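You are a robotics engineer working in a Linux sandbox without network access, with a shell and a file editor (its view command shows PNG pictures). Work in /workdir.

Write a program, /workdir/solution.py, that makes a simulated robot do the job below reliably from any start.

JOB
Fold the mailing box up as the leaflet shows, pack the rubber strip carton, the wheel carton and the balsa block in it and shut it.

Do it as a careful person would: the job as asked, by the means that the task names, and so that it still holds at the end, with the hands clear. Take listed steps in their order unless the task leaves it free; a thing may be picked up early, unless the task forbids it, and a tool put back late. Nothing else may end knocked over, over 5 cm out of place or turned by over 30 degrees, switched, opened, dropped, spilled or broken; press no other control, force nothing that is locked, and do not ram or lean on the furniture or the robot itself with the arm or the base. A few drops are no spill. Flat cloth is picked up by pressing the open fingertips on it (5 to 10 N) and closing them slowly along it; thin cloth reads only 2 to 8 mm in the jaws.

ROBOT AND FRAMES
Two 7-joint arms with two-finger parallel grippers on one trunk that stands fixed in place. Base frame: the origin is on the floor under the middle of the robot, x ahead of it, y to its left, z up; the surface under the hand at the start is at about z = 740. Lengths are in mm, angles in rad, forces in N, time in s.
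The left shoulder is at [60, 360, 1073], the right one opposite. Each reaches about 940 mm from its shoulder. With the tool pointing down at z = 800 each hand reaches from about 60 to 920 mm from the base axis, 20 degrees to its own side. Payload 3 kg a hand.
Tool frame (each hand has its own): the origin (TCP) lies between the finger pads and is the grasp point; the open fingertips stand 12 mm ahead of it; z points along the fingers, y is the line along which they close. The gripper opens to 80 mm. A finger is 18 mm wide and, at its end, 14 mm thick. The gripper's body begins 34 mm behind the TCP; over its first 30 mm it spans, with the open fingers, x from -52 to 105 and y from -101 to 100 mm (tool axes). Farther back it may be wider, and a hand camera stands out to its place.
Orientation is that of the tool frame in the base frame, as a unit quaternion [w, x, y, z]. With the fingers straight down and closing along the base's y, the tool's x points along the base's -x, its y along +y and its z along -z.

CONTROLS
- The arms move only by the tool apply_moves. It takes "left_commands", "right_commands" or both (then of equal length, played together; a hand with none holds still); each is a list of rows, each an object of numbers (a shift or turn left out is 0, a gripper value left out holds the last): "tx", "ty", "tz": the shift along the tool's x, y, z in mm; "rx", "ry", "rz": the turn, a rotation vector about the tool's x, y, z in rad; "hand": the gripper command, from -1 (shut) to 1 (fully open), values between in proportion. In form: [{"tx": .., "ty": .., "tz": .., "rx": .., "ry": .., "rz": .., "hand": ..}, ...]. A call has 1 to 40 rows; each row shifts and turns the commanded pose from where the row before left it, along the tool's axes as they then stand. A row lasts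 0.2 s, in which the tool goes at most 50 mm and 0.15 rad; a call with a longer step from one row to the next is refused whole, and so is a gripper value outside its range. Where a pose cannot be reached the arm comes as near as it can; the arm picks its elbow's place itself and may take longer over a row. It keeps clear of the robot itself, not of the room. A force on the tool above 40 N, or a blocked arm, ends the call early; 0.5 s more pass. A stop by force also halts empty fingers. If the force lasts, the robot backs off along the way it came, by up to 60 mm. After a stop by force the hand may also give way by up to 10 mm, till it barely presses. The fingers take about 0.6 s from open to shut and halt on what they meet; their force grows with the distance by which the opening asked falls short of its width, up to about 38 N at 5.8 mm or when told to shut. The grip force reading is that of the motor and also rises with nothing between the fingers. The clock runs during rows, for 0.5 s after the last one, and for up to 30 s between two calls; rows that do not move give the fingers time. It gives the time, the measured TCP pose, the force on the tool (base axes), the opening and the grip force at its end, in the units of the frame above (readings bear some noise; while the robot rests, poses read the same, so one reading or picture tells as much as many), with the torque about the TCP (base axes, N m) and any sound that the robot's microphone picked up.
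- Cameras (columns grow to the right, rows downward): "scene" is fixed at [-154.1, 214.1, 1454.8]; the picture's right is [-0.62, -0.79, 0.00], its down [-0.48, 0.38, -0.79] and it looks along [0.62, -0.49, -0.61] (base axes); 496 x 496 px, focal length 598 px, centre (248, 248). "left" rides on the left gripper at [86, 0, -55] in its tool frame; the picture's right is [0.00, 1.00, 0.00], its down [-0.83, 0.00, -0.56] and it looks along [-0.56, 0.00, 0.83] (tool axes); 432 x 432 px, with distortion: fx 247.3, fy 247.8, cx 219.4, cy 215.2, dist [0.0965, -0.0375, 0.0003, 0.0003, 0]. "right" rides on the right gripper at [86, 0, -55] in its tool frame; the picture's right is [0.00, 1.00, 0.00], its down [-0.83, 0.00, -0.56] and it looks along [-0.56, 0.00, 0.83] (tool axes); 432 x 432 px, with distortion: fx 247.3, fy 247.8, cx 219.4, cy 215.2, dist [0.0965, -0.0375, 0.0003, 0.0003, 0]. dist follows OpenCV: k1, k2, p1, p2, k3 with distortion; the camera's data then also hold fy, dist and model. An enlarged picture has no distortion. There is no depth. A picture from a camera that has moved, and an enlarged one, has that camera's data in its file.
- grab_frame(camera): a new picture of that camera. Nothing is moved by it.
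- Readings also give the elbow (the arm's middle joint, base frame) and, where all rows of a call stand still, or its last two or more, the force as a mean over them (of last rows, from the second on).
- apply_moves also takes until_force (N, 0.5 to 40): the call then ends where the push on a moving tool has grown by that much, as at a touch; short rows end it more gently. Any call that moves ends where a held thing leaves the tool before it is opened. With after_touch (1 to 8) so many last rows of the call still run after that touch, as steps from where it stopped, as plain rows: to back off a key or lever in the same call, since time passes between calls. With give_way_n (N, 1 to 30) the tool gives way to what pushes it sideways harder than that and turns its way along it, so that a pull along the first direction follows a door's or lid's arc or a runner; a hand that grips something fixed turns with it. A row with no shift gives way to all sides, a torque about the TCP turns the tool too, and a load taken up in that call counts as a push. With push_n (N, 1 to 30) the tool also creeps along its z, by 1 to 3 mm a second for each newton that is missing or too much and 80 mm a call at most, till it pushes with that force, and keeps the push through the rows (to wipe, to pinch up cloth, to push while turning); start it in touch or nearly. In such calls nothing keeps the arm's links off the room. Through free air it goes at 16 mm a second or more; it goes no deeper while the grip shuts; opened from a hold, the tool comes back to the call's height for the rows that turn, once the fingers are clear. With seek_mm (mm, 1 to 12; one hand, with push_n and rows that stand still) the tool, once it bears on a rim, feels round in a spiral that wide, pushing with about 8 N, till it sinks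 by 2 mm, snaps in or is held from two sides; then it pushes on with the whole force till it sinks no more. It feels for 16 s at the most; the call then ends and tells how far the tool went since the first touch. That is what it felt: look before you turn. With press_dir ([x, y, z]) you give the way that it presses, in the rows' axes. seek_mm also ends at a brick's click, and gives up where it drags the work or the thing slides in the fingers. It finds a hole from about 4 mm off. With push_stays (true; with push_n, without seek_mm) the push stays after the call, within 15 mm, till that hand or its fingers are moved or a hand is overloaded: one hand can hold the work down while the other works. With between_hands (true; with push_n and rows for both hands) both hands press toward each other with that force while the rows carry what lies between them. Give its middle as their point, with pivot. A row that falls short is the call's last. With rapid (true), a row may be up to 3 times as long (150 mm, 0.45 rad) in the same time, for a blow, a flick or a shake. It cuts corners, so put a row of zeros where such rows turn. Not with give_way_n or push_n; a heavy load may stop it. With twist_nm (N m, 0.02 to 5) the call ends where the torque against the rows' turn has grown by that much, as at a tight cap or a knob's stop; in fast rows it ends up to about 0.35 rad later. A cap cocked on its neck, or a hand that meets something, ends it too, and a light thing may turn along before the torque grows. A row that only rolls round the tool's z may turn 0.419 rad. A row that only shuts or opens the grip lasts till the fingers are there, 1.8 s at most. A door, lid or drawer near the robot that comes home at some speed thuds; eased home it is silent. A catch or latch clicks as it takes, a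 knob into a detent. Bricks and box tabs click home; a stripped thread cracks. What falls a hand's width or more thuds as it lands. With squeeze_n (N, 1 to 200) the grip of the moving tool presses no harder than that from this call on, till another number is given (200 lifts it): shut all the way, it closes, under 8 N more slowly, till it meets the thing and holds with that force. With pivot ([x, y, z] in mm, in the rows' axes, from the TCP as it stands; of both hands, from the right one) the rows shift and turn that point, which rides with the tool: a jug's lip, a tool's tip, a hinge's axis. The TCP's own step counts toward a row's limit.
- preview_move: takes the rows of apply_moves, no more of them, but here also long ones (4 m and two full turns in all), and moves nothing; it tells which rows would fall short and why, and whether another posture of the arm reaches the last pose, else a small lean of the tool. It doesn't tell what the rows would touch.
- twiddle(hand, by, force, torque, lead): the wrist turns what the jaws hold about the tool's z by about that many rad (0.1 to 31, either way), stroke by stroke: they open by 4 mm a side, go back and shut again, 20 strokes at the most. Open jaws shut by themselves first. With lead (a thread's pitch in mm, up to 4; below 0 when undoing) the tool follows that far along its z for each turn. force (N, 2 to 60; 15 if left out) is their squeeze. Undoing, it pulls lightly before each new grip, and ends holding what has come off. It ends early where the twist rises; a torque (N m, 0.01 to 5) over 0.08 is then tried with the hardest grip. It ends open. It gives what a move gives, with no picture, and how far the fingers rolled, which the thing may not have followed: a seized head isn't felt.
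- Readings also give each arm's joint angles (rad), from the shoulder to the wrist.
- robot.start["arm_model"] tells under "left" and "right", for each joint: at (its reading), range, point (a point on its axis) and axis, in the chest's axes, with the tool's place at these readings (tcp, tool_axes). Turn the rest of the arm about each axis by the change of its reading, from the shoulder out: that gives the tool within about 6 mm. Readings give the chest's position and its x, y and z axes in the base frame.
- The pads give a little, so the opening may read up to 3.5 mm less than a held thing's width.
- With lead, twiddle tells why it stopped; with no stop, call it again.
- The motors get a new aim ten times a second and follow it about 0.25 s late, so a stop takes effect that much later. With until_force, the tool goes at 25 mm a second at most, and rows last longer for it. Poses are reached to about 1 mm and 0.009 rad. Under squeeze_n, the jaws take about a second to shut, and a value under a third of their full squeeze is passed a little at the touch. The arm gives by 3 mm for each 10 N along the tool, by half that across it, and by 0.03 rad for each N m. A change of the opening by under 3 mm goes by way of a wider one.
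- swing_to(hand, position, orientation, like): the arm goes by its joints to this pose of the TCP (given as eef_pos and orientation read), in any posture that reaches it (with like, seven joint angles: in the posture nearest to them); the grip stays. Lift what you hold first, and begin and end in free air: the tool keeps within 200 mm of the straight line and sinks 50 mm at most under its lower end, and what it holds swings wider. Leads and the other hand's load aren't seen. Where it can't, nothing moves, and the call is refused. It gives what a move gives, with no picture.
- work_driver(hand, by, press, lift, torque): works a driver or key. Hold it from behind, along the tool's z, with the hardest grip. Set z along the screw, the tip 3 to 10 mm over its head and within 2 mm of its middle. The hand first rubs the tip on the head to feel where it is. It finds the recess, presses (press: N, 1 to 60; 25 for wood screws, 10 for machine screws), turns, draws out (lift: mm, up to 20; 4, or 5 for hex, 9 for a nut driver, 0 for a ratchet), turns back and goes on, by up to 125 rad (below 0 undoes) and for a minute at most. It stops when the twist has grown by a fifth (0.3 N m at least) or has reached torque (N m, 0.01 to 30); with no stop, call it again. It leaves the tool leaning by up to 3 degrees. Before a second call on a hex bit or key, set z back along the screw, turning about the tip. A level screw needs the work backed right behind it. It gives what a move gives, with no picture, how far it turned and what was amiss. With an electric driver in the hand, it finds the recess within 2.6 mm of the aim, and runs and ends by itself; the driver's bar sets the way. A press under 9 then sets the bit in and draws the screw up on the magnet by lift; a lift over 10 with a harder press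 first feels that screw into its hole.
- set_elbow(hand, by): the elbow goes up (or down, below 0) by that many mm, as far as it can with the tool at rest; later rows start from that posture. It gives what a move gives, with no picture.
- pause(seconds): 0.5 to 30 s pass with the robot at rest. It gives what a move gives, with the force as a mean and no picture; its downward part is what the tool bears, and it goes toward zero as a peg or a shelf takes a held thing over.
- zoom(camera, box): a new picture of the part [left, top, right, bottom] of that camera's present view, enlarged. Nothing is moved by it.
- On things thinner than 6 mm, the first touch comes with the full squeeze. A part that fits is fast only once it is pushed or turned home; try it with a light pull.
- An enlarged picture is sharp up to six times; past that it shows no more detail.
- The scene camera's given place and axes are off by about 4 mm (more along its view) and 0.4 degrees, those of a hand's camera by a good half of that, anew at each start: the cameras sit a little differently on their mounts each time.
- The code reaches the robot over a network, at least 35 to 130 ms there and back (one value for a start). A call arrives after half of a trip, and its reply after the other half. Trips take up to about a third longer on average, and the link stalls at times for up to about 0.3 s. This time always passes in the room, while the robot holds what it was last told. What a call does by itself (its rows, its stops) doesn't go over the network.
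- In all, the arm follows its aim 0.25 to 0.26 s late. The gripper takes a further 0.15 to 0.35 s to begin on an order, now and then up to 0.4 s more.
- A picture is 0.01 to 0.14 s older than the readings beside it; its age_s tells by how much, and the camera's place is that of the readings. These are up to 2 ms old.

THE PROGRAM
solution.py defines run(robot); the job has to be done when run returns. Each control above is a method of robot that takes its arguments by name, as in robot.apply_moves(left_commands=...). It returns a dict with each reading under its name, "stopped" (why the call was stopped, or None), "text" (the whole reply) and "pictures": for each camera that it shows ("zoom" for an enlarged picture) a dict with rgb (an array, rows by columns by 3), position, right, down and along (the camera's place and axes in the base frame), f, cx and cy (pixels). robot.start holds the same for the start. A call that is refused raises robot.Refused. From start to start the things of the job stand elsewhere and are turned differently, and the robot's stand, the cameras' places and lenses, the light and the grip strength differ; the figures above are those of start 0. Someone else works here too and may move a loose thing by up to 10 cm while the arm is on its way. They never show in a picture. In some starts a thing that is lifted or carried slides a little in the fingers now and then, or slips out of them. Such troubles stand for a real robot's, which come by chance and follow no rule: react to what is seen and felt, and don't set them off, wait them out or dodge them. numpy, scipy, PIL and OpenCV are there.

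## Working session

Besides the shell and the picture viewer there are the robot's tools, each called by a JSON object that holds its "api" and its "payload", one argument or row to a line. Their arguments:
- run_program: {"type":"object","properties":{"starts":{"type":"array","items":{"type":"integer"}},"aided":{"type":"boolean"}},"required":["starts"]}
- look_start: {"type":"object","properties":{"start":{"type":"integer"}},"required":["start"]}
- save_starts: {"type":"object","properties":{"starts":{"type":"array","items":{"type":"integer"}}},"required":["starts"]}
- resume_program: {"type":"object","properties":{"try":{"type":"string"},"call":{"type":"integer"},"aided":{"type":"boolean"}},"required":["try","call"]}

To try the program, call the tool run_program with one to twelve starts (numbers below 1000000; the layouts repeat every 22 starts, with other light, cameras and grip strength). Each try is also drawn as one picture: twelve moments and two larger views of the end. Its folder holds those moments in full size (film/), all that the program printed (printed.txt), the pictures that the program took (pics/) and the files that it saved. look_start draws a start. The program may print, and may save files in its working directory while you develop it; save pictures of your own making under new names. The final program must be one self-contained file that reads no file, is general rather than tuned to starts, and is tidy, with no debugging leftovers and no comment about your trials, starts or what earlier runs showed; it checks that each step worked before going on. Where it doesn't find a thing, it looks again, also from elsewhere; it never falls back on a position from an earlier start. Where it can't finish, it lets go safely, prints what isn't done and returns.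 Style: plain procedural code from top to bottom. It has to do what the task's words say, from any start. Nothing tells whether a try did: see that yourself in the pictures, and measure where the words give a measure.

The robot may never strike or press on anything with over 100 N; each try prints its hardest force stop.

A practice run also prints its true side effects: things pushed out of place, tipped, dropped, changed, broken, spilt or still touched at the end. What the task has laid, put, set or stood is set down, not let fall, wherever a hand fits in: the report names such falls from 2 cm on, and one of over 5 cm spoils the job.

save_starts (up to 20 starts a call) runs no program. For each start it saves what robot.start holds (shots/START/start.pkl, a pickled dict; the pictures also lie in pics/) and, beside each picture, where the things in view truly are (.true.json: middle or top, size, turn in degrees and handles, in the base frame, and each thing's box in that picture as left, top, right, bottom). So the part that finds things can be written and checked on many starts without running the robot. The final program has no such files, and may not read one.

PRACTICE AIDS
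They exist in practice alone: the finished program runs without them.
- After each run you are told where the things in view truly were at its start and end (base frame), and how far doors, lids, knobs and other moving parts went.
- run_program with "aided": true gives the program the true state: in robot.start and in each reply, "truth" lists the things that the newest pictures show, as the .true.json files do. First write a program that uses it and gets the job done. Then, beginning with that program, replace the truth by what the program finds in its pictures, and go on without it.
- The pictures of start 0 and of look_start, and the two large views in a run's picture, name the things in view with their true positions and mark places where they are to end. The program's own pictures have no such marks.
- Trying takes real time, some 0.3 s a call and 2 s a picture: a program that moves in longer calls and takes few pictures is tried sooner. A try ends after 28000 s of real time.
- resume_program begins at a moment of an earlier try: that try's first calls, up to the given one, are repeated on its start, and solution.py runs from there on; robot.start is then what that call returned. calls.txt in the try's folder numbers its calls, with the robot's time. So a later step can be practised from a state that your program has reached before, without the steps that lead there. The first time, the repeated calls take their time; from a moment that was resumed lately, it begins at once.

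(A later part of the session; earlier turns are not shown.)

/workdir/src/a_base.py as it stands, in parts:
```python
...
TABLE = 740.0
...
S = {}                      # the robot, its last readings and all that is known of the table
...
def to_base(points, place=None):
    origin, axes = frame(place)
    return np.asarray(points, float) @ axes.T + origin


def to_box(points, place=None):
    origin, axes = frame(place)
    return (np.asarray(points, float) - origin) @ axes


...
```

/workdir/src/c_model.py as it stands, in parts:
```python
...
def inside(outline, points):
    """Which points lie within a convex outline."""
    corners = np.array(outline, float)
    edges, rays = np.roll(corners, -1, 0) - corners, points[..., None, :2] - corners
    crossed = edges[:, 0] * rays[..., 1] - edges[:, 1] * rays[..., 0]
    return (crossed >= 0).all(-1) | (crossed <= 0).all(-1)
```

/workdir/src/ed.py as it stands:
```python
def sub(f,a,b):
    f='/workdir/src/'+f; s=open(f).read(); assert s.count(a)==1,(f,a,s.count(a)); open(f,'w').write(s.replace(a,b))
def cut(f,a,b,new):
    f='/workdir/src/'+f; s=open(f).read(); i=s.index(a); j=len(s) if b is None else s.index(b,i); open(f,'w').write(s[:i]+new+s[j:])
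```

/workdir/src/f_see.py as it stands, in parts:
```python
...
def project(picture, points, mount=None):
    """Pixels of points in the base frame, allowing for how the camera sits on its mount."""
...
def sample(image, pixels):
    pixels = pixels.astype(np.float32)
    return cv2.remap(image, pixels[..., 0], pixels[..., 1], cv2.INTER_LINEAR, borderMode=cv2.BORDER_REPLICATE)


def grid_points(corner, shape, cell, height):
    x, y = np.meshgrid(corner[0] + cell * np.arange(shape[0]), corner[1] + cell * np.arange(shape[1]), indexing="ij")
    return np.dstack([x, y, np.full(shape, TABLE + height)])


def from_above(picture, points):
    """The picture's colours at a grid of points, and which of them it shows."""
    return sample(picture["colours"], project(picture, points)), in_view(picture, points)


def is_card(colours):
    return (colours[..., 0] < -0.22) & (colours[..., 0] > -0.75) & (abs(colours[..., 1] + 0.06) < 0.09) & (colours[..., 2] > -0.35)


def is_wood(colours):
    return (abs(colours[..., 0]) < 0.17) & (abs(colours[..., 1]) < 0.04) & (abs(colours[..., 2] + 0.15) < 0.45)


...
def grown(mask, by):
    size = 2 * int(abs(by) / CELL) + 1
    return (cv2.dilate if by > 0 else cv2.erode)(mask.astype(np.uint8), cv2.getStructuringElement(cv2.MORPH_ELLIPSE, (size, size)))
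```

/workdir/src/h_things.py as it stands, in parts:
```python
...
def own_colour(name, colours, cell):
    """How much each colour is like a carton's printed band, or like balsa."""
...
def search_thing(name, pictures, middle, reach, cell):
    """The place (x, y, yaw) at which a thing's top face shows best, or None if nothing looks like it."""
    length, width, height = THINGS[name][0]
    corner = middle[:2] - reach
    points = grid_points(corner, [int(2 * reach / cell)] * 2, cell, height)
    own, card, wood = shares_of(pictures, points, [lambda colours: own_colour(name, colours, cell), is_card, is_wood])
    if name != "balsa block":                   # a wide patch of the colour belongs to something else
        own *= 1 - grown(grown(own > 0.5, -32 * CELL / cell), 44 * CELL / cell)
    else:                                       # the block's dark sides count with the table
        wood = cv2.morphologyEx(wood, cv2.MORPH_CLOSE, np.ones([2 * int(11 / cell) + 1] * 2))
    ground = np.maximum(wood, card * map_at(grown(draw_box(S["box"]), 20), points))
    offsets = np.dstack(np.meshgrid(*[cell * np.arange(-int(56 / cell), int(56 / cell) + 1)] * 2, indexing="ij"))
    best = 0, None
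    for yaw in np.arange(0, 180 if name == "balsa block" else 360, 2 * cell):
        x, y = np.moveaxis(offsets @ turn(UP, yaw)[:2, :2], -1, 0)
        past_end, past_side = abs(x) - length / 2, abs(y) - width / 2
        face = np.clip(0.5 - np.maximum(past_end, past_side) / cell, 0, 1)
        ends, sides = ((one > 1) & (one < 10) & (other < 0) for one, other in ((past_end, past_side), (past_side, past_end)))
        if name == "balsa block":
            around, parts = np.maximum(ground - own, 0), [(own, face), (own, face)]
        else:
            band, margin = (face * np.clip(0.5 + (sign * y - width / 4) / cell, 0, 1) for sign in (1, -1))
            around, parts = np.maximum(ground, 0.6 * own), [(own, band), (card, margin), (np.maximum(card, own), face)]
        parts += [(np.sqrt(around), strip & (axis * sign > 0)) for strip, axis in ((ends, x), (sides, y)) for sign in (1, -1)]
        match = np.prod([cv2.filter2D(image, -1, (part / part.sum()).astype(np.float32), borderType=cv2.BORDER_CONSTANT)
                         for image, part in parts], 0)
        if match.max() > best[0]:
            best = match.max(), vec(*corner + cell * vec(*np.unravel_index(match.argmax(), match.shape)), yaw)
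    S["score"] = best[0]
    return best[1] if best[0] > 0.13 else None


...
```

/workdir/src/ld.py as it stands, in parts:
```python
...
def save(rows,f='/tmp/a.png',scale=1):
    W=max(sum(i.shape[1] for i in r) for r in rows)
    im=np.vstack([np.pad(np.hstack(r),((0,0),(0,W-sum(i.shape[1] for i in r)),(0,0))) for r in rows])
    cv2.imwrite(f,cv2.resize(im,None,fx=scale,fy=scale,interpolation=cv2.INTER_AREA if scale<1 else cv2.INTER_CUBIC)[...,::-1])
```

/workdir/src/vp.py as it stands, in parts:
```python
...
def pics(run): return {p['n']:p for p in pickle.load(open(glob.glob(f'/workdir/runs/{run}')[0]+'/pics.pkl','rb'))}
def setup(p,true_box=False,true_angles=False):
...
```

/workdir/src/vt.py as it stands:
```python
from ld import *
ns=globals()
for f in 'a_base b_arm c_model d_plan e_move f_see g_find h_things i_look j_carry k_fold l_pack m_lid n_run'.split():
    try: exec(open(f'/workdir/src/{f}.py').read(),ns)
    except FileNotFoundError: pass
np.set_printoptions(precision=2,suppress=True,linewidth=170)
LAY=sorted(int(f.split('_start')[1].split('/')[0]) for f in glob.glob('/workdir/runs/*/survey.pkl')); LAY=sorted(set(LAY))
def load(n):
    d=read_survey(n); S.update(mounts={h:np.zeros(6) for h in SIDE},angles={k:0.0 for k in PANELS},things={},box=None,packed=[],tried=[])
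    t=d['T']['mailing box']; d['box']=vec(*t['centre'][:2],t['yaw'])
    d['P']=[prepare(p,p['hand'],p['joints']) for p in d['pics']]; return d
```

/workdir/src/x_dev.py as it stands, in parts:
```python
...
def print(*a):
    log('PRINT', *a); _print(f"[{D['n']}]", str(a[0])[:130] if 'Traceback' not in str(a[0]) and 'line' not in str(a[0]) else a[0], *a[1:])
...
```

```bash
cd /workdir/src; grep "PRINT\|=====\|angle\|fit " ../runs/067_start36/log.txt | cut -c1-170 | head -60; python3 - <<'E'
import pickle,glob,numpy as np
m=[]
for f in glob.glob('/workdir/runs/067_*/pics.pkl'):
    for p in pickle.load(open(f,'rb')):
        m+= [p['joints'][h][3] for h in p['joints']]
print(np.sort(m)[-12:])
E
```

```text
[0 0s] ===== 0 find the box and the things
[17 32s] fit True (615, 628) moved [ 0.4 -1.  -0.5] box off [-0.3  0.2] yaw -0.5 z 0 tilt 0
[19 40s] ===== 1 fold up the left side
[24 55s] fit True (108, 129) moved [ 0.1 -0.1 -0.1] box off [-0.3  0.3] yaw -0.5 z 0 tilt 0
[48 100s] fit True (119, 119) moved [-2.1 -2.   2.2] box off [0.5 0.6] yaw -0.7 z 1 tilt 0
[48 100s] angle left side 87.0 score 0.30 | LS87 LF-13 LB-13
[48 100s] ===== 2 fold up the right side
[50 103s] fit True (34, 34) moved [-0.2  0.5 -0.1] box off [0.3 0.1] yaw -0.6 z 1 tilt 0
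[59 120s] fit True (192, 193) moved [1.1 1.9 0.1] box off [-1.3 -0.5] yaw -0.1 z 1 tilt 0
[64 130s] fit True (85, 89) moved [-1.3  1.1 -0.2] box off [-0.5 -2. ] yaw 0.1 z 1 tilt 0
[99 188s] fit True (86, 86) moved [1.1 2.8 3.3] box off [-0.1  0.3] yaw -0.2 z 0 tilt 0
[99 188s] angle right side 85.0 score 0.31 | LS87 RS86 LF-13 RF-10 LB-12 RB-10
[99 188s] ===== 3 fold in the left front ear
[103 195s] fit True (58, 73) moved [-0.7  1.5 -0.3] box off [-0.1 -1.4] yaw 0.1 z 0 tilt 0
[108 206s] PRINT fold in the left front ear: the right hand did not get through: stopped in row 22 (left hand): the force on the tool passed its limit at 40 N (the readin
[113 215s] fit True (85, 107) moved [-3.7 16.8 -3.5] box off [ 0.1 -0.2] yaw -0.4 z 1 tilt 0
[117 223s] fit True (47, 64) moved [ 0.4 -0.7 -0.3] box off [-0.   0.6] yaw -0.1 z 1 tilt 0
[123 235s] PRINT fold in the left front ear: the right hand did not get through: stopped in row 21 (left hand): the force on the tool passed its limit at 40 N (the readin
[129 244s] fit True (139, 161) moved [-8.7 19.5 -3.5] box off [-0.5  0.2] yaw -0.6 z 1 tilt 0
[133 252s] fit True (98, 124) moved [ 0.2 -0.9 -0. ] box off [-0.4  1.1] yaw -0.6 z 1 tilt 0
[138 262s] PRINT fold in the left front ear: the right hand did not get through: stopped in row 21 (left hand): the force on the tool passed its limit at 40 N (the readin
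[143 272s] fit True (140, 161) moved [-6.3 15.7 -2. ] box off [0.9 1.1] yaw -0.7 z 1 tilt 0
[147 280s] fit True (60, 77) moved [ 1.   0.3 -0. ] box off [-0.1  1. ] yaw -0.6 z 1 tilt 0
[153 292s] PRINT fold in the left front ear: the right hand did not get through: stopped in row 22 (left hand): the force on the tool passed its limit at 40 N (the readin
[158 302s] fit True (137, 161) moved [-0.7 17.5 -0.2] box off [0.4 0.4] yaw -0.4 z 1 tilt 0
[162 310s] fit False (29, 72) moved [0. 0. 0.] box off [0.4 0.4] yaw -0.4 z 1 tilt 0
[162 310s] PRINT fold in the left front ear: the box is not where it was
[166 317s] fit True (138, 161) moved [ 2.   0.6 -0.1] box off [-1.7  0.2] yaw -0.3 z 1 tilt 0
[171 325s] fit True (46, 65) moved [-1.3 -1.  -0.2] box off [-0.3  0.9] yaw -0.1 z 1 tilt 0
[188 361s] fit True (78, 91) moved [0.9 1.7 0.1] box off [-1.5 -0.6] yaw -0.2 z 1 tilt 0
[188 361s] angle left front ear 88.0 score 0.12 | LS83 RS86 LF88 RF-10 LB-12 RB-10
[188 361s] ===== 4 fold in the right front ear
[193 371s] fit True (46, 69) moved [-1.5  0.4  0.3] box off [-0.2 -1.3] yaw -0.5 z 1 tilt 0
[206 407s] fit True (84, 111) moved [-0.5  7.5  3.8] box off [1.  0.9] yaw -0.4 z 0 tilt 0
[206 407s] angle right front ear 99.0 score 0.10 | LS83 RS95 LF87 RF94 LB-12 RB-10
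[206 407s] ===== 5 fold in the left back ear
[211 418s] fit True (88, 109) moved [ 0.6 -0.3 -0.2] box off [0.5 1.4] yaw -0.1 z 0 tilt 0
[226 456s] fit True (92, 125) moved [0.2 0.2 0.4] box off [1.1 0.9] yaw -0.6 z 1 tilt 0
[226 456s] angle left back ear 89.0 score 0.20 | LS77 RS94 LF87 RF94 LB93 RB-10
[226 456s] ===== 6 fold in the right back ear
[230 466s] fit False (61, 127) moved [0. 0. 0.] box off [1.1 0.9] yaw -0.6 z 1 tilt 0
[230 466s] PRINT fold in the right back ear: the box is not where it was
[233 474s] fit True (108, 141) moved [ 0.4 -0.   0.1] box off [0.7 1.1] yaw -0.6 z 1 tilt 0
[237 482s] fit False (59, 128) moved [0. 0. 0.] box off [0.7 1.1] yaw -0.6 z 1 tilt 0
[237 482s] PRINT fold in the right back ear: the box is not where it was
[241 492s] fit True (183, 215) moved [ 1.2  1.3 -0.1] box off [-0.9  0.2] yaw -0.5 z 1 tilt 0
[246 502s] fit True (74, 128) moved [-1.3  1.  -0.2] box off [ 0.1 -1.1] yaw -0.3 z 1 tilt 0
[261 540s] fit True (176, 221) moved [-0.3 -2.2  0.5] box off [-0.2  0.2] yaw -0.9 z 1 tilt 0
[261 540s] angle right back ear 95.0 score 0.20 | LS77 RS80 LF87 RF55 LB93 RB96
[261 540s] ===== 7 roll in the front wall
[265 549s] fit False (66, 149) moved [0. 0. 0.] box off [-0.2  0.2] yaw -0.9 z 1 tilt 0
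[265 549s] PRINT roll in the front wall: the box is not where it was
[268 556s] fit True (120, 163) moved [-0.2 -0.  -0. ] box off [-0.1  0.2] yaw -0.8 z 1 tilt 0
[272 565s] fit False (62, 141) moved [0. 0. 0.] box off [-0.1  0.2] yaw -0.8 z 1 tilt 0
[272 565s] PRINT roll in the front wall: the box is not where it was
[276 574s] fit True (186, 236) moved [ 0.9  0.6 -0.1] box off [-1.1 -0.1] yaw -0.7 z 1 tilt 0
[281 582s] fit False (67, 146) moved [0. 0. 0.] box off [-1.1 -0.1] yaw -0.7 z 1 tilt 0
[281 582s] PRINT roll in the front wall: the box is not where it was
[284 590s] fit True (189, 236) moved [-0.7 -0.7  0.1] box off [-0.2  0.3] yaw -0.8 z 1 tilt 0
[288 598s] fit False (62, 142) moved [0. 0. 0.] box off [-0.2  0.3] yaw -0.8 z 1 tilt 0
[2.887 2.889 2.889 2.892 2.892 2.894 2.894 2.943 2.943 2.957 2.957 2.964]
```

```bash
cd /workdir/src; ./lg 067_start26 68 76 171 | cut -c1-150; ./lg 067_start26 376 382 171 | cut -c1-150;  ./lg 067_start32 425 431 171 | cut -c1-150; ./lg 067_start27 208 214 171 | cut -c1-150; for r in 23 25 26 27 28 29 30 32 39 40 41; do echo == $r; awk '/===== 0/{f=1} /===== 8/{f=0} f' ../runs/067_start$r/log.txt | grep "PRINT" | cut -c1-130; done
```

```text
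68 r [11.9 -51.8 6.3] F [0.6 0.7 0.4] w 43.6 | o [-0.1 0.3 0.] | RS85 RF-8 RB-8 | [-0.3 0.5] yaw -0.2
69 r [12.6 -52.5 3.1] F [0.7 -1.2 3.7] w 43.5 | o [0.1 -0.3 0.2] | | [-0.3 0.5] yaw -0.2
70 r [12.6 -52.5 2.9] F [-3.2 -1.4 20.9] w 43.5 | o [0. 0.3 0.6] | | [-0.3 0.5] yaw -0.2
71 l [-167.7 61.3 3.9] F [-0.6 0.5 0.5] w 0.1 | o [-2.5 -2.2 22.1] | | [-0.3 0.5] yaw -0.2
72 l [-163.9 61.4 1.7] F [-0.1 0.1 0.5] w 0.1 | o [-2.2 -1.5 21.2] | | [-0.3 0.5] yaw -0.2
73 l [-157.4 62. 1.2] F [-0.6 -0. 0.4] w 0.1 | o [-1.9 -1.5 19.4] | | [-0.3 0.5] yaw -0.2
74 l [-154.8 61.9 1.2] F [-3.2 0.5 2.] w 0.1 | o [-3.1 -1.4 21.4] | | [-0.3 0.5] yaw -0.2
75 STOP apply_moves stopped in row 2 (right hand): the force on the tool passed its limit at 40 N (the readings are from after the
75 l [-153.5 61.8 0.9] F [-0.6 -1. 0.5] w 0.1 | o [-0.2 -0.8 -0.4] | | [1.9 -0.2] yaw -0.2
75 PRINT fold up the left side: the left hand did not get through: stopped in row 2 (right hand): the force on the tool passed its limit at 40 N (the 
76 r [13. -52.4 128.9] F [0.3 0.4 -0.8] w 43.6 | o [0.3 -0. -0.1] | | [1.9 -0.2] yaw -0.2
376 l [-58. 333.3 4.1] F [0.1 -0.1 -0.2] w 0.1 | o [-1.1 -4.5 19.8] | LS90 RS89 LF90 RF90 LB95 RB95 FW89 WT81 IW98 LW96 RW86 FL3 | [4.4 -3.2] yaw 0.9
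377 l [-57.6 328.9 2.8] F [-0.3 -0. 0.] w 0.1 | o [-0.3 -5.8 20.9] | | [4.4 -3.2] yaw 0.9
378 l [-58.1 323. 0.7] F [0.4 -0.1 -0.3] w 0.1 | o [0.1 -5.3 19.6] | | [4.4 -3.2] yaw 0.9
379 l [-57.8 318.7 0.9] F [0.3 0.5 0.3] w 0.1 | o [-1. -4.3 19.8] | | [4.4 -3.2] yaw 0.9
380 l [-57.8 314.9 1.1] F [-0.3 0.7 -0.6] w 0.1 | o [-0.4 -4.2 20.5] | | [4.4 -3.2] yaw 0.9
381 STOP apply_moves stopped in row 2 (left hand): the force on the tool passed its limit at 40 N (the readings are from after the
381 l [-58. 313.6 0.1] F [-0.9 0.8 -1.2] w 0.0 | o [1. -0.9 0.8] | FL2 | [5.4 -3.4] yaw 0.9
381 PRINT crease the flap: the left hand did not get through: stopped in row 2 (left hand): the force on the tool passed its limit at 40 N (the readin
382 l [-58.3 314.8 129.1] F [-0.5 0. -0.3] w 0.2 | o [-0.2 -1. 1.2] | FL4 | [5.4 -3.4] yaw 0.9
425 r [58.4 184.5 2.7] F [-6.3 -3.1 19.5] w 19.7 | o [0.8 0.7 1.] | LS90 RS89 LF90 RF90 LB95 RB95 FW89 WT81 IW98 LW87 RW97 | [1.3 0.7] yaw -0.6
426 r [58.5 184.4 2.7] F [0.8 -0.8 17.6] w 19.7 | o [0.4 0.5 -0.1] | | [1.3 0.7] yaw -0.6
427 l [-57.5 336.1 5.8] F [-0.5 0. -0.6] w 0.0 | o [0.6 0.8 18.2] | | [1.3 0.7] yaw -0.6
428 l [-57.8 331.7 2.5] F [0.3 -0.9 -0.8] w 0.0 | o [0.8 -0.3 17.8] | | [1.3 0.7] yaw -0.6
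429 l [-57.9 326.8 0.6] F [-0.3 0.2 0.1] w 0.0 | o [1.9 0. 18.4] | | [1.3 0.7] yaw -0.6
430 STOP apply_moves stopped in row 2 (left hand): the force on the tool passed its limit at 40 N (the readings are from after the
430 l [-57.6 324.2 0.2] F [-0.7 2.8 0.9] w 1.8 | o [-0.6 -0.6 -0.5] | | [1.3 -0.3] yaw -0.6
430 PRINT crease the flap: the left hand did not get through: stopped in row 2 (left hand): the force on the tool passed its limit at 40 N (the readin
431 r [58. 181.7 126.2] F [-0.7 0.8 1.1] w 19.5 | o [0.1 -0.4 0.3] | | [2.2 -2.3] yaw 0.4
208 l [-95.9 49.6 22.8] F [-2.8 0.4 16.9] w 2.5 | o [0.5 -0.5 0.7] | LS90 RS76 LF54 RF83 LB96 RB93 | [0. -0.2] yaw 0.7
209 l [-96.1 49.6 22.8] F [-0.9 -1. 18.9] w 2.5 | o [0.3 -0.7 0.3] | | [0. -0.2] yaw 0.7
210 r [131.8 -51.4 33.8] F [0. -0.5 -0.1] w 0.0 | o [-0.9 -0.1 21.2] | | [0. -0.2] yaw 0.7
211 r [107.8 -51.1 34.8] F [0.5 -0.4 0.] w 0.0 | o [-1.4 -0.1 19.] | RS90 | [0. -0.2] yaw 0.7
212 r [26.7 -201.1 82.3] F [0.5 0.8 -0.1] w 0.0 | o [-0.3 -0.6 18.2] | | [0. -0.2] yaw -0.3
213 STOP apply_moves stopped in row 3 (right hand): the force on the tool passed its limit at 40 N (the readings are from after the
213 r [23.3 -201.9 1.3] F [0.4 0.1 1.3] w 0.1 | o [0.5 0.3 0.1] | | [0. -0.2] yaw 0.7
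213 PRINT roll in the front wall: the right hand did not get through: stopped in row 3 (right hand): the force on the tool passed its limit at 40 N (t
214 l [-96. 49.4 22.8] F [0.1 1. 0.2] w 16.7 | o [0.4 0.5 -0.2] | LS86 | [0. -0.2] yaw -0.3
== 23
[102 194s] PRINT fold in the left front ear: the right hand did not get through: stopped in row 22 (left hand): the force on the t
[138 263s] PRINT fold in the right front ear: the right hand did not get through: stopped in row 19 (left hand): the force on the 
[174 340s] PRINT fold in the left back ear: the left hand did not get through: stopped in row 21 (right hand): the force on the to
[276 547s] PRINT roll in the front wall: the front wall slips off the fingers
== 25
[91 183s] PRINT fold in the left front ear: the right hand did not get through: stopped in row 22 (left hand): the force on the to
[124 254s] PRINT fold in the right front ear: the right hand did not get through: stopped in row 21 (left hand): the force on the 
== 26
[75 151s] PRINT fold up the left side: the left hand did not get through: stopped in row 2 (right hand): the force on the tool pas
[137 271s] PRINT fold in the left front ear: the right hand did not get through: stopped in row 20 (left hand): the force on the t
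[156 313s] PRINT fold in the left front ear: the right hand did not get through: stopped in row 22 (left hand): the force on the t
== 27
[153 303s] PRINT fold in the left back ear: the left hand did not get through: stopped in row 22 (right hand): the force on the to
[213 441s] PRINT roll in the front wall: the right hand did not get through: stopped in row 3 (right hand): the force on the tool 
[259 520s] PRINT roll in the front wall: the right hand did not get through: out of reach
[260 521s] PRINT roll in the front wall: the right hand did not get through: out of reach
[261 522s] PRINT roll in the front wall: the right hand did not get through: out of reach
[262 523s] PRINT roll in the front wall: the right hand did not get through: out of reach
[263 524s] PRINT roll in the front wall: the right hand did not get through: out of reach
[264 524s] PRINT roll in the front wall: the right hand did not get through: out of reach
[265 525s] PRINT withdraw the hands: the right hand did not get through: out of reach
[265 525s] PRINT Not done: roll in the front wall, pack the rubber strip carton, pack the wheel carton, pack the balsa block, crea
== 28
[120 237s] PRINT fold in the left front ear: the left front ear does not stay up
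[124 249s] PRINT fold in the left front ear: no safe way for the arms
== 29
== 30
== 32
[112 238s] PRINT fold in the left front ear: the left front ear does not stay up
[125 272s] PRINT fold in the left front ear: the right hand did not get through: stopped in row 22 (left hand): the force on the t
[140 301s] PRINT fold in the left front ear: the right hand did not get through: stopped in row 21 (left hand): the force on the t
[145 313s] PRINT fold in the left front ear: no safe way for the arms
[177 392s] PRINT fold in the right front ear: the right hand did not get through: stopped in row 22 (left hand): the force on the 
== 39
[97 202s] PRINT fold in the left front ear: the right hand did not get through: stopped in row 21 (left hand): the force on the to
[173 381s] PRINT fold in the right back ear: the box is not where it was
[187 410s] PRINT fold in the right back ear: the left hand did not get through: stopped in row 20 (right hand): the force on the t
[258 542s] PRINT roll in the front wall: the front wall slips off the fingers
== 40
[106 207s] PRINT fold in the left front ear: the left front ear does not stay up
[129 260s] PRINT fold in the left front ear: the left front ear does not stay up
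[163 336s] PRINT fold in the right front ear: the right hand did not get through: stopped in row 21 (left hand): the force on the 
[215 445s] PRINT fold in the right back ear: the arms would touch
[229 471s] PRINT fold in the right back ear: the arms would touch
== 41
[145 313s] PRINT fold in the right back ear: the left hand did not get through: out of reach
[146 314s] PRINT fold in the right back ear: the left hand did not get through: out of reach
[147 314s] PRINT fold in the right back ear: the left hand did not get through: out of reach
[148 315s] PRINT fold in the right back ear: the left hand did not get through: out of reach
[149 316s] PRINT fold in the right back ear: the left hand did not get through: out of reach
[150 317s] PRINT fold in the right back ear: the left hand did not get through: out of reach
[151 318s] PRINT fold in the right back ear: the left hand did not get through: out of reach
[152 318s] PRINT withdraw the hands: the left hand did not get through: out of reach
[152 318s] PRINT Not done: fold in the right back ear, roll in the front wall, pack the rubber strip carton, pack the wheel carton
```

```bash
cd /workdir/src; cat > /tmp/v.py <<'E'
exec(open('/workdir/src/vp.py').read())
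ims=[]
for run,lo in (('067_start26',300),('067_start30',289),('067_start40',344),('067_start25',262)):
    A=pics(run); n=min(k for k in A if k>lo+15); p=A[n]; P=setup(p,True)
    pts=to_base(grid_points((-130,-110),(520,440),0.5,28-TABLE)); im=sample(p['rgb'],project(P,pts)); ims.append(np.ascontiguousarray(im.transpose(1,0,2)[::-1]))
save([ims[:2],ims[2:]])
E
python3 /tmp/v.py
```

```text
(no output)
```

View /tmp/a.png

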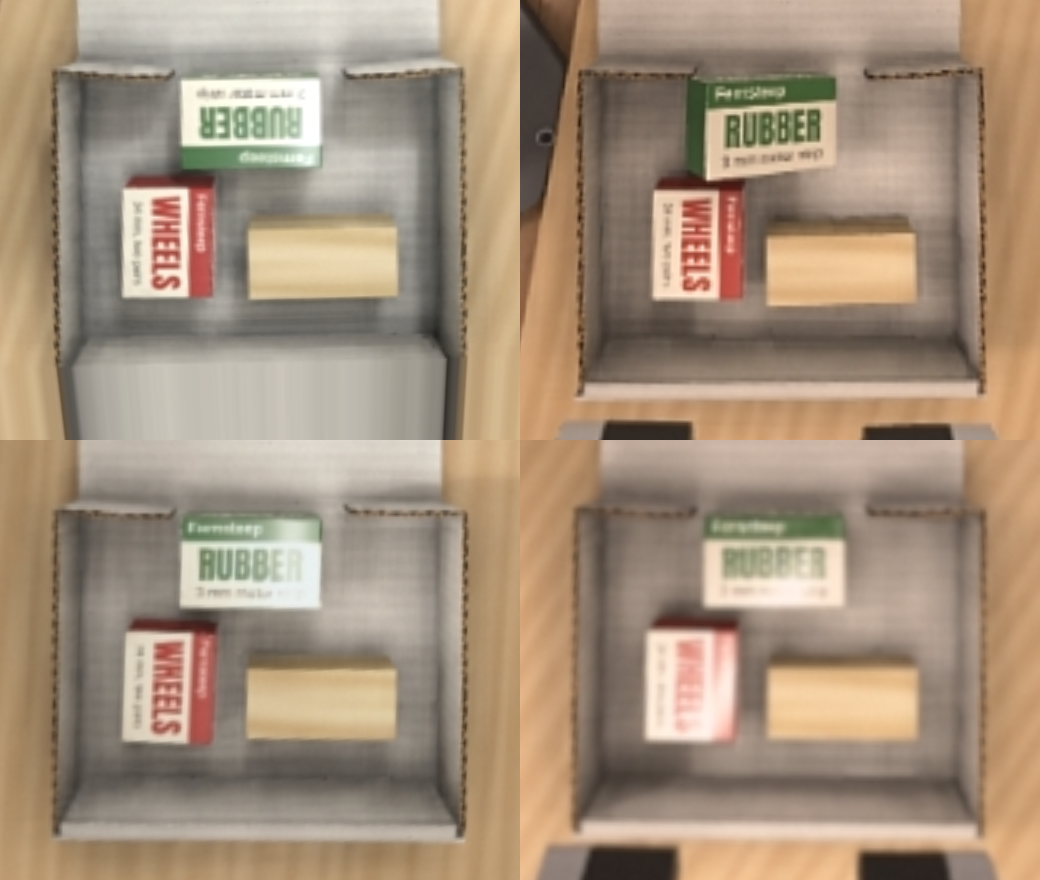

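```bash
cd /workdir/src; cat tthing.py; python3 - <<'E'
exec(open('ed.py').read())
sub('h_things.py','''    else:                                       # the block's dark sides count with the table
        wood =''','''    else:                                       # any wood within the box is the block; its dark sides count with the table
        own = np.maximum(own, wood * inside(PANELS["bottom"][3], to_box(points)))
        wood =''')
sub('h_things.py','''around, parts = np.maximum(ground, 0.6 * own), [(own, band), (card, margin), (np.maximum(card, own), face)]''',
'''around, parts = np.maximum(ground, 0.6 * own), [(own, band), (card, margin), (np.maximum(card, own), face)]
            parts.append((np.minimum(0.7 + own, 1.1), face - band - margin))        # the lettering''')
E
cat > /tmp/t.py <<'E'
exec(open('/workdir/src/vp.py').read())
import itertools
for run in sorted(glob.glob('/workdir/runs/067_*'))+sorted(glob.glob('/workdir/runs/058_*')):
    A=pics(run.split('/')[-1]); out=[]
    for n,p in A.items():
        if p['box'] is None or p['angles']['lid'] or p['position'][2]<1100 or not p['angles']['inner wall']: continue
        P=setup(p,True)
        for name in THINGS:
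            t=p['T'].get(name)
            if t and name not in p['things'] and np.abs(to_box(t['centre'])[:2]).max()<75 and len(out)<9:
                q=search_thing(name,[P],S['box'],110,2)
                out.append(f"{name[0]}{S['score']:.2f}:"+('-' if q is None else f"{np.linalg.norm(q[:2]-t['centre'][:2]):.0f}"))
    if out: print(run[-11:],' '.join(out),flush=True)
E
OMP_NUM_THREADS=1 python3 /tmp/t.py
```

```text
import sys; args=sys.argv[1:]; sys.argv=['x']
exec(open('/workdir/src/vp.py').read())
import re,os
# close looks: pictures followed by a 'thing' line with the same call number, taken low
for run in sorted(glob.glob('/workdir/runs/0[3-9]*/pics.pkl')+glob.glob('/workdir/runs/1*/pics.pkl')):
    d=os.path.dirname(run)
    if args and not any(a in d for a in args): continue
    L=[(int(m[1]),m[2]) for m in re.finditer(r'\[(\d+) \d+s\] thing (\w+ \w+(?: carton)?)',open(d+'/log.txt').read())]
    A=None
    for n,name in sorted(set(L)):
        A=A or pics(os.path.basename(d))
        if n not in A or A[n]['position'][2]>TABLE+260 or name not in A[n]['things']: continue
        p=A[n]; P=setup(p); t=p['T'][name]; r=search_thing(name,[P],p['things'][name],160,2)
        print(os.path.basename(d),n,name[:5],'%.2f'%S['score'],None if r is None else np.round([*(r[:2]-t['centre'][:2]),(r[2]-t['yaw']+90)%180-90]))
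067_start23 r0.81:9 r0.52:15 r0.66:17 w0.05:- b0.00:- r0.72:15 w0.44:9 b0.04:- r0.63:18
067_start25 r0.39:31 w0.16:37 b0.12:- r0.44:33 w0.16:34 b0.12:- r0.39:32 w0.20:19 b0.13:2
067_start26 r0.41:20 w0.04:- b0.02:- r0.43:19 w0.04:- b0.02:- r0.38:19 w0.04:- b0.02:-
067_start28 r0.39:24 r0.38:33 r0.38:21 r0.58:32 r0.41:19 r0.40:33 r0.38:19
067_start29 r0.78:15 r0.77:14 r0.78:13 r0.43:18 r0.45:21 r0.42:19 r0.32:21
067_start30 r0.60:13 w0.54:17 r0.49:15 w0.60:17 r0.47:23 w0.10:- b0.10:- r0.46:23 w0.17:15
067_start32 r0.64:17 r0.59:21 r0.62:21 r0.38:19 w0.04:- b0.01:- r0.70:2 w0.31:11 b0.07:-
067_start40 r0.56:6 w0.27:11 b0.04:- r0.57:14 w0.26:17 b0.04:- r0.53:4 w0.53:11 b0.15:5
/058_start0 r0.65:10 w0.27:10 b0.03:- r0.51:12 w0.24:13 b0.12:- r0.54:10 w0.12:- b0.03:-
```

```bash
cd /workdir/src; cat > /tmp/v.py <<'E'
exec(open('/workdir/src/vp.py').read())
ims=[]
for run,lo in (('067_start26',300),('067_start30',289),('067_start25',262),('067_start23',390)):
    A=pics(run); n=min(k for k in A if k>lo+15); p=A[n]; P=setup(p,True)
    pts=to_base(grid_points((-130,-110),(260,220),1,28-TABLE)); c,sh=from_above(P,pts)
    f=lambda a:np.ascontiguousarray(np.dstack([np.clip(a*255,0,255).astype(np.uint8)]*3).transpose(1,0,2)[::-1])
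    ims.append([f((c[...,2]+1)/1.5),f(is_card(c)*1.0),f(is_wood(c)*1.0),f(np.maximum(own_colour('rubber strip carton',c,1),own_colour('wheel carton',c,1)))])
    print([c[130+x,110+y].round(2) for x,y in ((32,-24),(-55,-14),(60,30),(-70,40),(0,-55))])
save(ims)
E
python3 /tmp/v.py
```

```text
[array([-0.11,  0.  ,  0.07], dtype=float32), array([-0.16, -0.09,  0.03], dtype=float32), array([-0.34, -0.04, -0.05], dtype=float32), array([-0.32, -0.04, -0.33], dtype=float32), array([-0.33, -0.04, -0.56], dtype=float32)]
[array([-0.14,  0.  ,  0.23], dtype=float32), array([-0.3 , -0.03,  0.18], dtype=float32), array([-0.35, -0.05,  0.11], dtype=float32), array([-0.34, -0.04, -0.29], dtype=float32), array([-0.34, -0.04, -0.5 ], dtype=float32)]
[array([-0.14,  0.01,  0.2 ], dtype=float32), array([-0.38, -0.04,  0.3 ], dtype=float32), array([-0.33, -0.04, -0.  ], dtype=float32), array([-0.33, -0.04, -0.18], dtype=float32), array([-0.34, -0.04, -0.24], dtype=float32)]
[array([-0.11, -0.  ,  0.09], dtype=float32), array([-0.26, -0.03,  0.07], dtype=float32), array([-0.35, -0.04,  0.14], dtype=float32), array([-0.32, -0.04, -0.41], dtype=float32), array([-0.33, -0.04, -0.7 ], dtype=float32)]
```

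View /tmp/a.png

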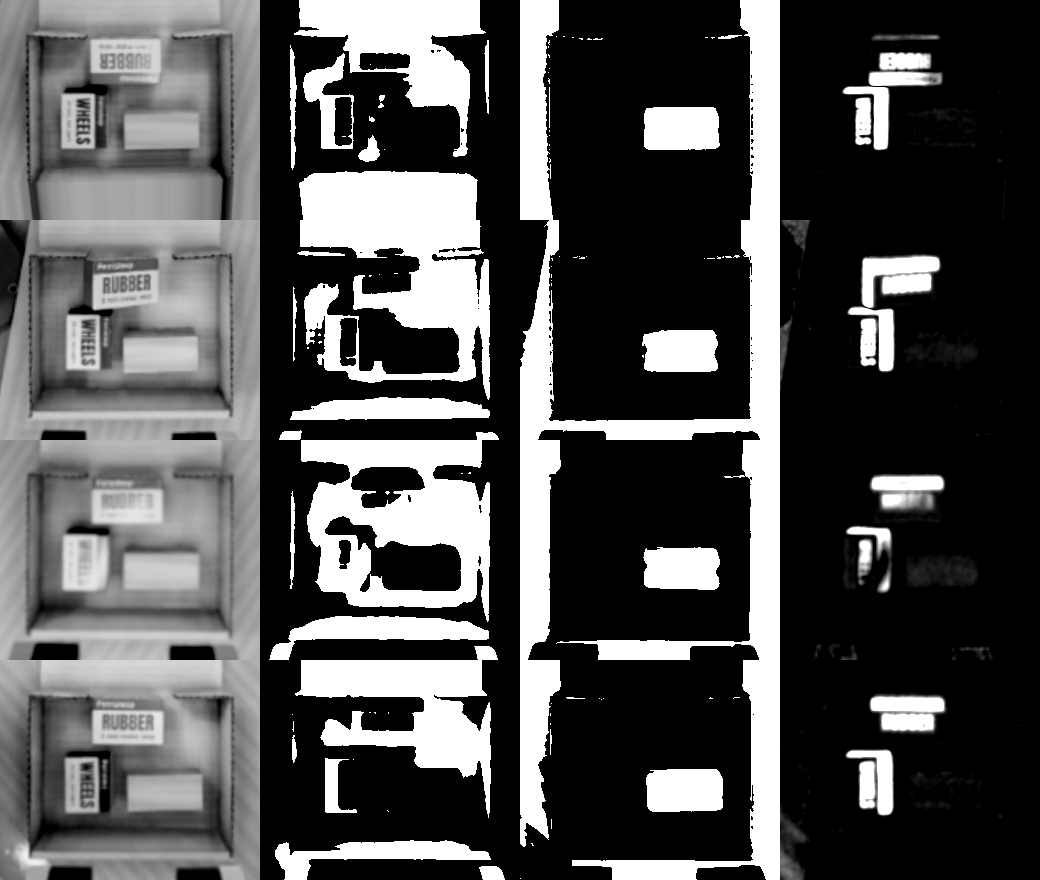

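```bash
cd /workdir/src; (OMP_NUM_THREADS=1 python3 tthing.py 067 > /tmp/before.txt 2>&1 &) ; sleep 2; python3 - <<'E'
exec(open('ed.py').read())
cut('h_things.py','''    if name != "balsa block":                   # a wide patch''','''    ground = np.maximum''','''    in_box = inside(PANELS["bottom"][3], to_box(points) / 1.05)
    card = np.maximum(card, in_box * (1 - own) * (1 - wood))        # the bottom lies in the walls' shade
    if name != "balsa block":                   # a wide patch of the colour belongs to something else
        own *= 1 - grown(grown(own > 0.5, -32 * CELL / cell), 44 * CELL / cell)
    else:                                       # any wood in the box is the block; its dark sides count with the table
        own = np.where(in_box, wood, own)
        wood = cv2.morphologyEx(wood, cv2.MORPH_CLOSE, np.ones([2 * int(11 / cell) + 1] * 2))
''')
sub('h_things.py','''parts.append((np.minimum(0.7 + own, 1.1), face - band - margin))        # the lettering''','''parts.append((np.minimum(0.6 + own, 1.15), (abs(y) < 7) & (abs(x) < length / 3)))       # the lettering''')
E
OMP_NUM_THREADS=1 python3 /tmp/t.py; OMP_NUM_THREADS=1 python3 tthing.py 067 > /tmp/after.txt; paste /tmp/before.txt /tmp/after.txt | awk '{$1="";print}' | sed 's/067_start[0-9]* [0-9]* [a-z]*//' | head -70
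```

```text
067_start23 r1.10:1 r1.05:1 r1.07:2 w0.85:16 b0.52:1 r1.08:1 w0.89:4 b0.46:3 r1.07:2
067_start25 r1.03:2 w0.53:24 b0.56:2 r1.01:2 w0.40:15 b0.54:2 r1.03:2 w0.83:7 b0.56:1
067_start26 r0.98:1 w0.88:4 b0.48:2 r0.95:3 w0.90:5 b0.48:3 r0.94:2 w0.89:6 b0.46:2
067_start28 r0.54:3 r0.55:3 r0.51:1 r0.81:33 r0.58:1 r0.58:1 r0.51:1
067_start29 r1.08:1 r1.04:2 r0.99:1 r1.06:1 r1.08:1 r1.01:1 r0.79:1
067_start30 r0.83:1 w0.91:3 r0.85:13 w0.93:1 r0.86:15 w0.89:4 b0.54:2 r0.84:13 w0.91:3
067_start32 r0.80:1 r0.83:2 r0.80:1 r0.82:1 w0.83:7 b0.48:1 r1.00:2 w0.86:6 b0.55:2
067_start40 r0.91:3 w0.85:4 b0.46:2 r0.91:2 w0.86:4 b0.47:2 r0.78:2 w0.90:7 b0.56:3
/058_start0 r1.05:2 w0.87:4 b0.48:2 r0.88:2 w0.87:5 b0.56:4 r0.98:1 w0.88:4 b0.52:2
 320 rubbe 0.76 [2. 0. 1.]  0.87 [2. 0. 1.]
 326 rubbe 0.79 [ 1. -1. 1.]  0.92 [ 1. -1. 1.]
 328 rubbe 0.51 [ 3. 1. -3.]  0.58 [ 1. -1. 1.]
 337 rubbe 0.87 [ 9. -2. 0.]  0.97 [ 7. -2. 0.]
 339 wheel 0.78 [1. 0. 2.]  0.89 [1. 0. 2.]
 345 wheel 0.57 [0. 1. 1.]  0.62 [0. 1. 1.]
 352 wheel 0.81 [2. 1. 1.]  0.88 [2. 1. 1.]
 359 wheel 0.77 [ 2. -1. -1.]  0.90 [ 2. -1. -1.]
 365 wheel 0.54 [ 0. 1. -1.]  0.60 [ 2. -1. 3.]
 374 wheel 0.26 [ 14. -22. -3.]  0.86 [-2. -2. -3.]
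 376 balsa 0.44 [0. 2. 2.]  0.44 [0. 2. 2.]
 385 balsa 0.14 [ -56. -102. -45.]  0.62 [-2. 0. -1.]
 230 rubbe 0.69 [-2. 1. 0.]  0.79 [-2. 1. 0.]
 239 rubbe 0.69 [8. 6. 1.]  0.94 [-2. -0. 1.]
 242 wheel 0.54 [1. 0. 2.]  0.61 [1. 0. 2.]
 251 wheel 0.49 [23. 26. 4.]  0.90 [-3. 4. 0.]
 253 balsa 0.51 [1. 0. 2.]  0.51 [1. 0. 2.]
 262 balsa 0.03 None  0.88 [ 1. -0. -2.]
 268 rubbe 0.79 [-2. -1. 0.]  0.91 [-2. -1. 0.]
 277 rubbe 0.48 [ 12. -24. 32.]  0.97 [-0. -2. 0.]
 279 wheel 0.65 [ 1. -1. 1.]  0.73 [ 1. -1. 1.]
 288 wheel 0.20 [ 38. -16. -10.]  0.87 [ 0. -0. -2.]
 291 balsa 0.69 [-1. -2. 1.]  0.69 [-1. -2. 1.]
 300 balsa 0.11 None  0.88 [ 1. -1. -1.]
 239 rubbe 0.52 [2. 0. 2.]  0.60 [2. 0. 2.]
 248 rubbe 0.63 [ 4. -22. 22.]  0.96 [-2. -0. -2.]
 250 wheel 0.63 [ 0. -4. -2.]  0.73 [ 0. -2. -2.]
 260 wheel 0.26 [1. 0. 0.]  0.29 [1. 0. 0.]
 266 wheel 0.41 [ 1. -4. 0.]  0.42 [ 1. -2. 0.]
 277 wheel 0.10 None  0.12 None
 285 wheel 0.51 [ 0. -3. 0.]  0.51 [ 0. -3. 0.]
 296 wheel 0.47 [-1. -3. 0.]  0.55 [-1. -3. 0.]
 302 wheel 0.57 [-1. -3. 0.]  0.60 [-1. -3. 0.]
 199 rubbe 0.43 [ 2. -2. -1.]  0.51 [ 2. -2. -1.]
 211 rubbe 0.39 [ 2. 0. -1.]  0.44 [ 2. 0. -1.]
 221 rubbe 0.34 [ 2. -2. -1.]  0.41 [ 2. -2. -1.]
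 230 rubbe 0.73 [14. -9. -3.]  0.96 [2. 1. 1.]
 234 wheel 0.78 [-2. 0. 2.]  0.86 [0. 0. 2.]
 241 wheel 0.67 [-1. 0. 1.]  0.74 [-1. 0. 1.]
 246 wheel 0.81 [-1. 0. 1.]  0.92 [-1. 0. 1.]
 260 wheel 0.37 [-2. -1. 2.]  0.40 [-2. -1. 2.]
 267 wheel 0.66 [-2. -1. 2.]  0.74 [-2. -1. 2.]
 276 wheel 0.21 [ 24. -21. -20.]  0.89 [-0. -3. 0.]
 281 wheel 0.14 [21. 0. 8.]  0.93 [ 1. -2. 0.]
 286 wheel 0.17 [17. 2. 0.]  0.90 [-1. -2. 0.]
 292 wheel 0.08 None  0.83 [-15. -8. 4.]
 225 rubbe 0.58 [ 0. 2. -2.]  0.64 [ 0. 2. -2.]
 234 rubbe 0.54 [ 11. 22. -27.]  0.83 [ 3. 16. 1.]
 240 rubbe 0.73 [10. 1. 1.]  0.97 [-2. -1. 1.]
 249 rubbe 0.60 [ 2. -17. 6.]  0.85 [ -2. 19. -10.]
 252 wheel 0.71 [-1. 0. 1.]  0.80 [-1. 0. 1.]
 261 wheel 0.55 [15. -6. -3.]  0.87 [ 1. -2. -3.]
 264 balsa 0.42 [ 0. 0. -2.]  0.42 [ 0. 0. -2.]
 275 balsa 0.80 [-1. 0. 1.]  0.80 [-1. 0. 1.]
 280 balsa 0.51 [ 1. 0. -3.]  0.51 [ 1. 0. -3.]
 289 balsa 0.06 None  0.77 [ 0. 1. -3.]
 273 rubbe 0.66 [0. 0. 2.]  0.76 [0. 0. 2.]
 284 rubbe 0.65 [-2. -2. -3.]  0.73 [-2. -2. 1.]
 290 rubbe 0.79 [-2. -2. 1.]  0.86 [-2. -2. 1.]
 299 rubbe 0.75 [5. 2. 0.]  0.97 [-5. -2. 0.]
 301 wheel 0.65 [-2. -1. 1.]  0.71 [-2. -1. 1.]
 311 wheel 0.15 [ 4. -23. 14.]  0.16 [ 4. -25. 14.]
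 317 wheel 0.53 [-2. -1. -2.]  0.59 [-2. 1. -2.]
 323 wheel 0.57 [-2. 1. -2.]  0.63 [-2. 1. -2.]
 332 wheel 0.21 [ 23. -13. -6.]  0.91 [ 1. -3. 2.]
 334 balsa 0.38 [-1. -1. 2.]  0.38 [-1. -1. 2.]
 343 balsa 0.08 None  0.80 [-1. 0. 0.]
 312 rubbe 0.73 [-1. 1. 0.]  0.85 [-1. 1. 0.]
 321 rubbe 0.61 [6. 0. 0.]  0.99 [-2. 0. 0.]
 324 wheel 0.44 [0. 0. 2.]  0.51 [0. 0. 2.]
```

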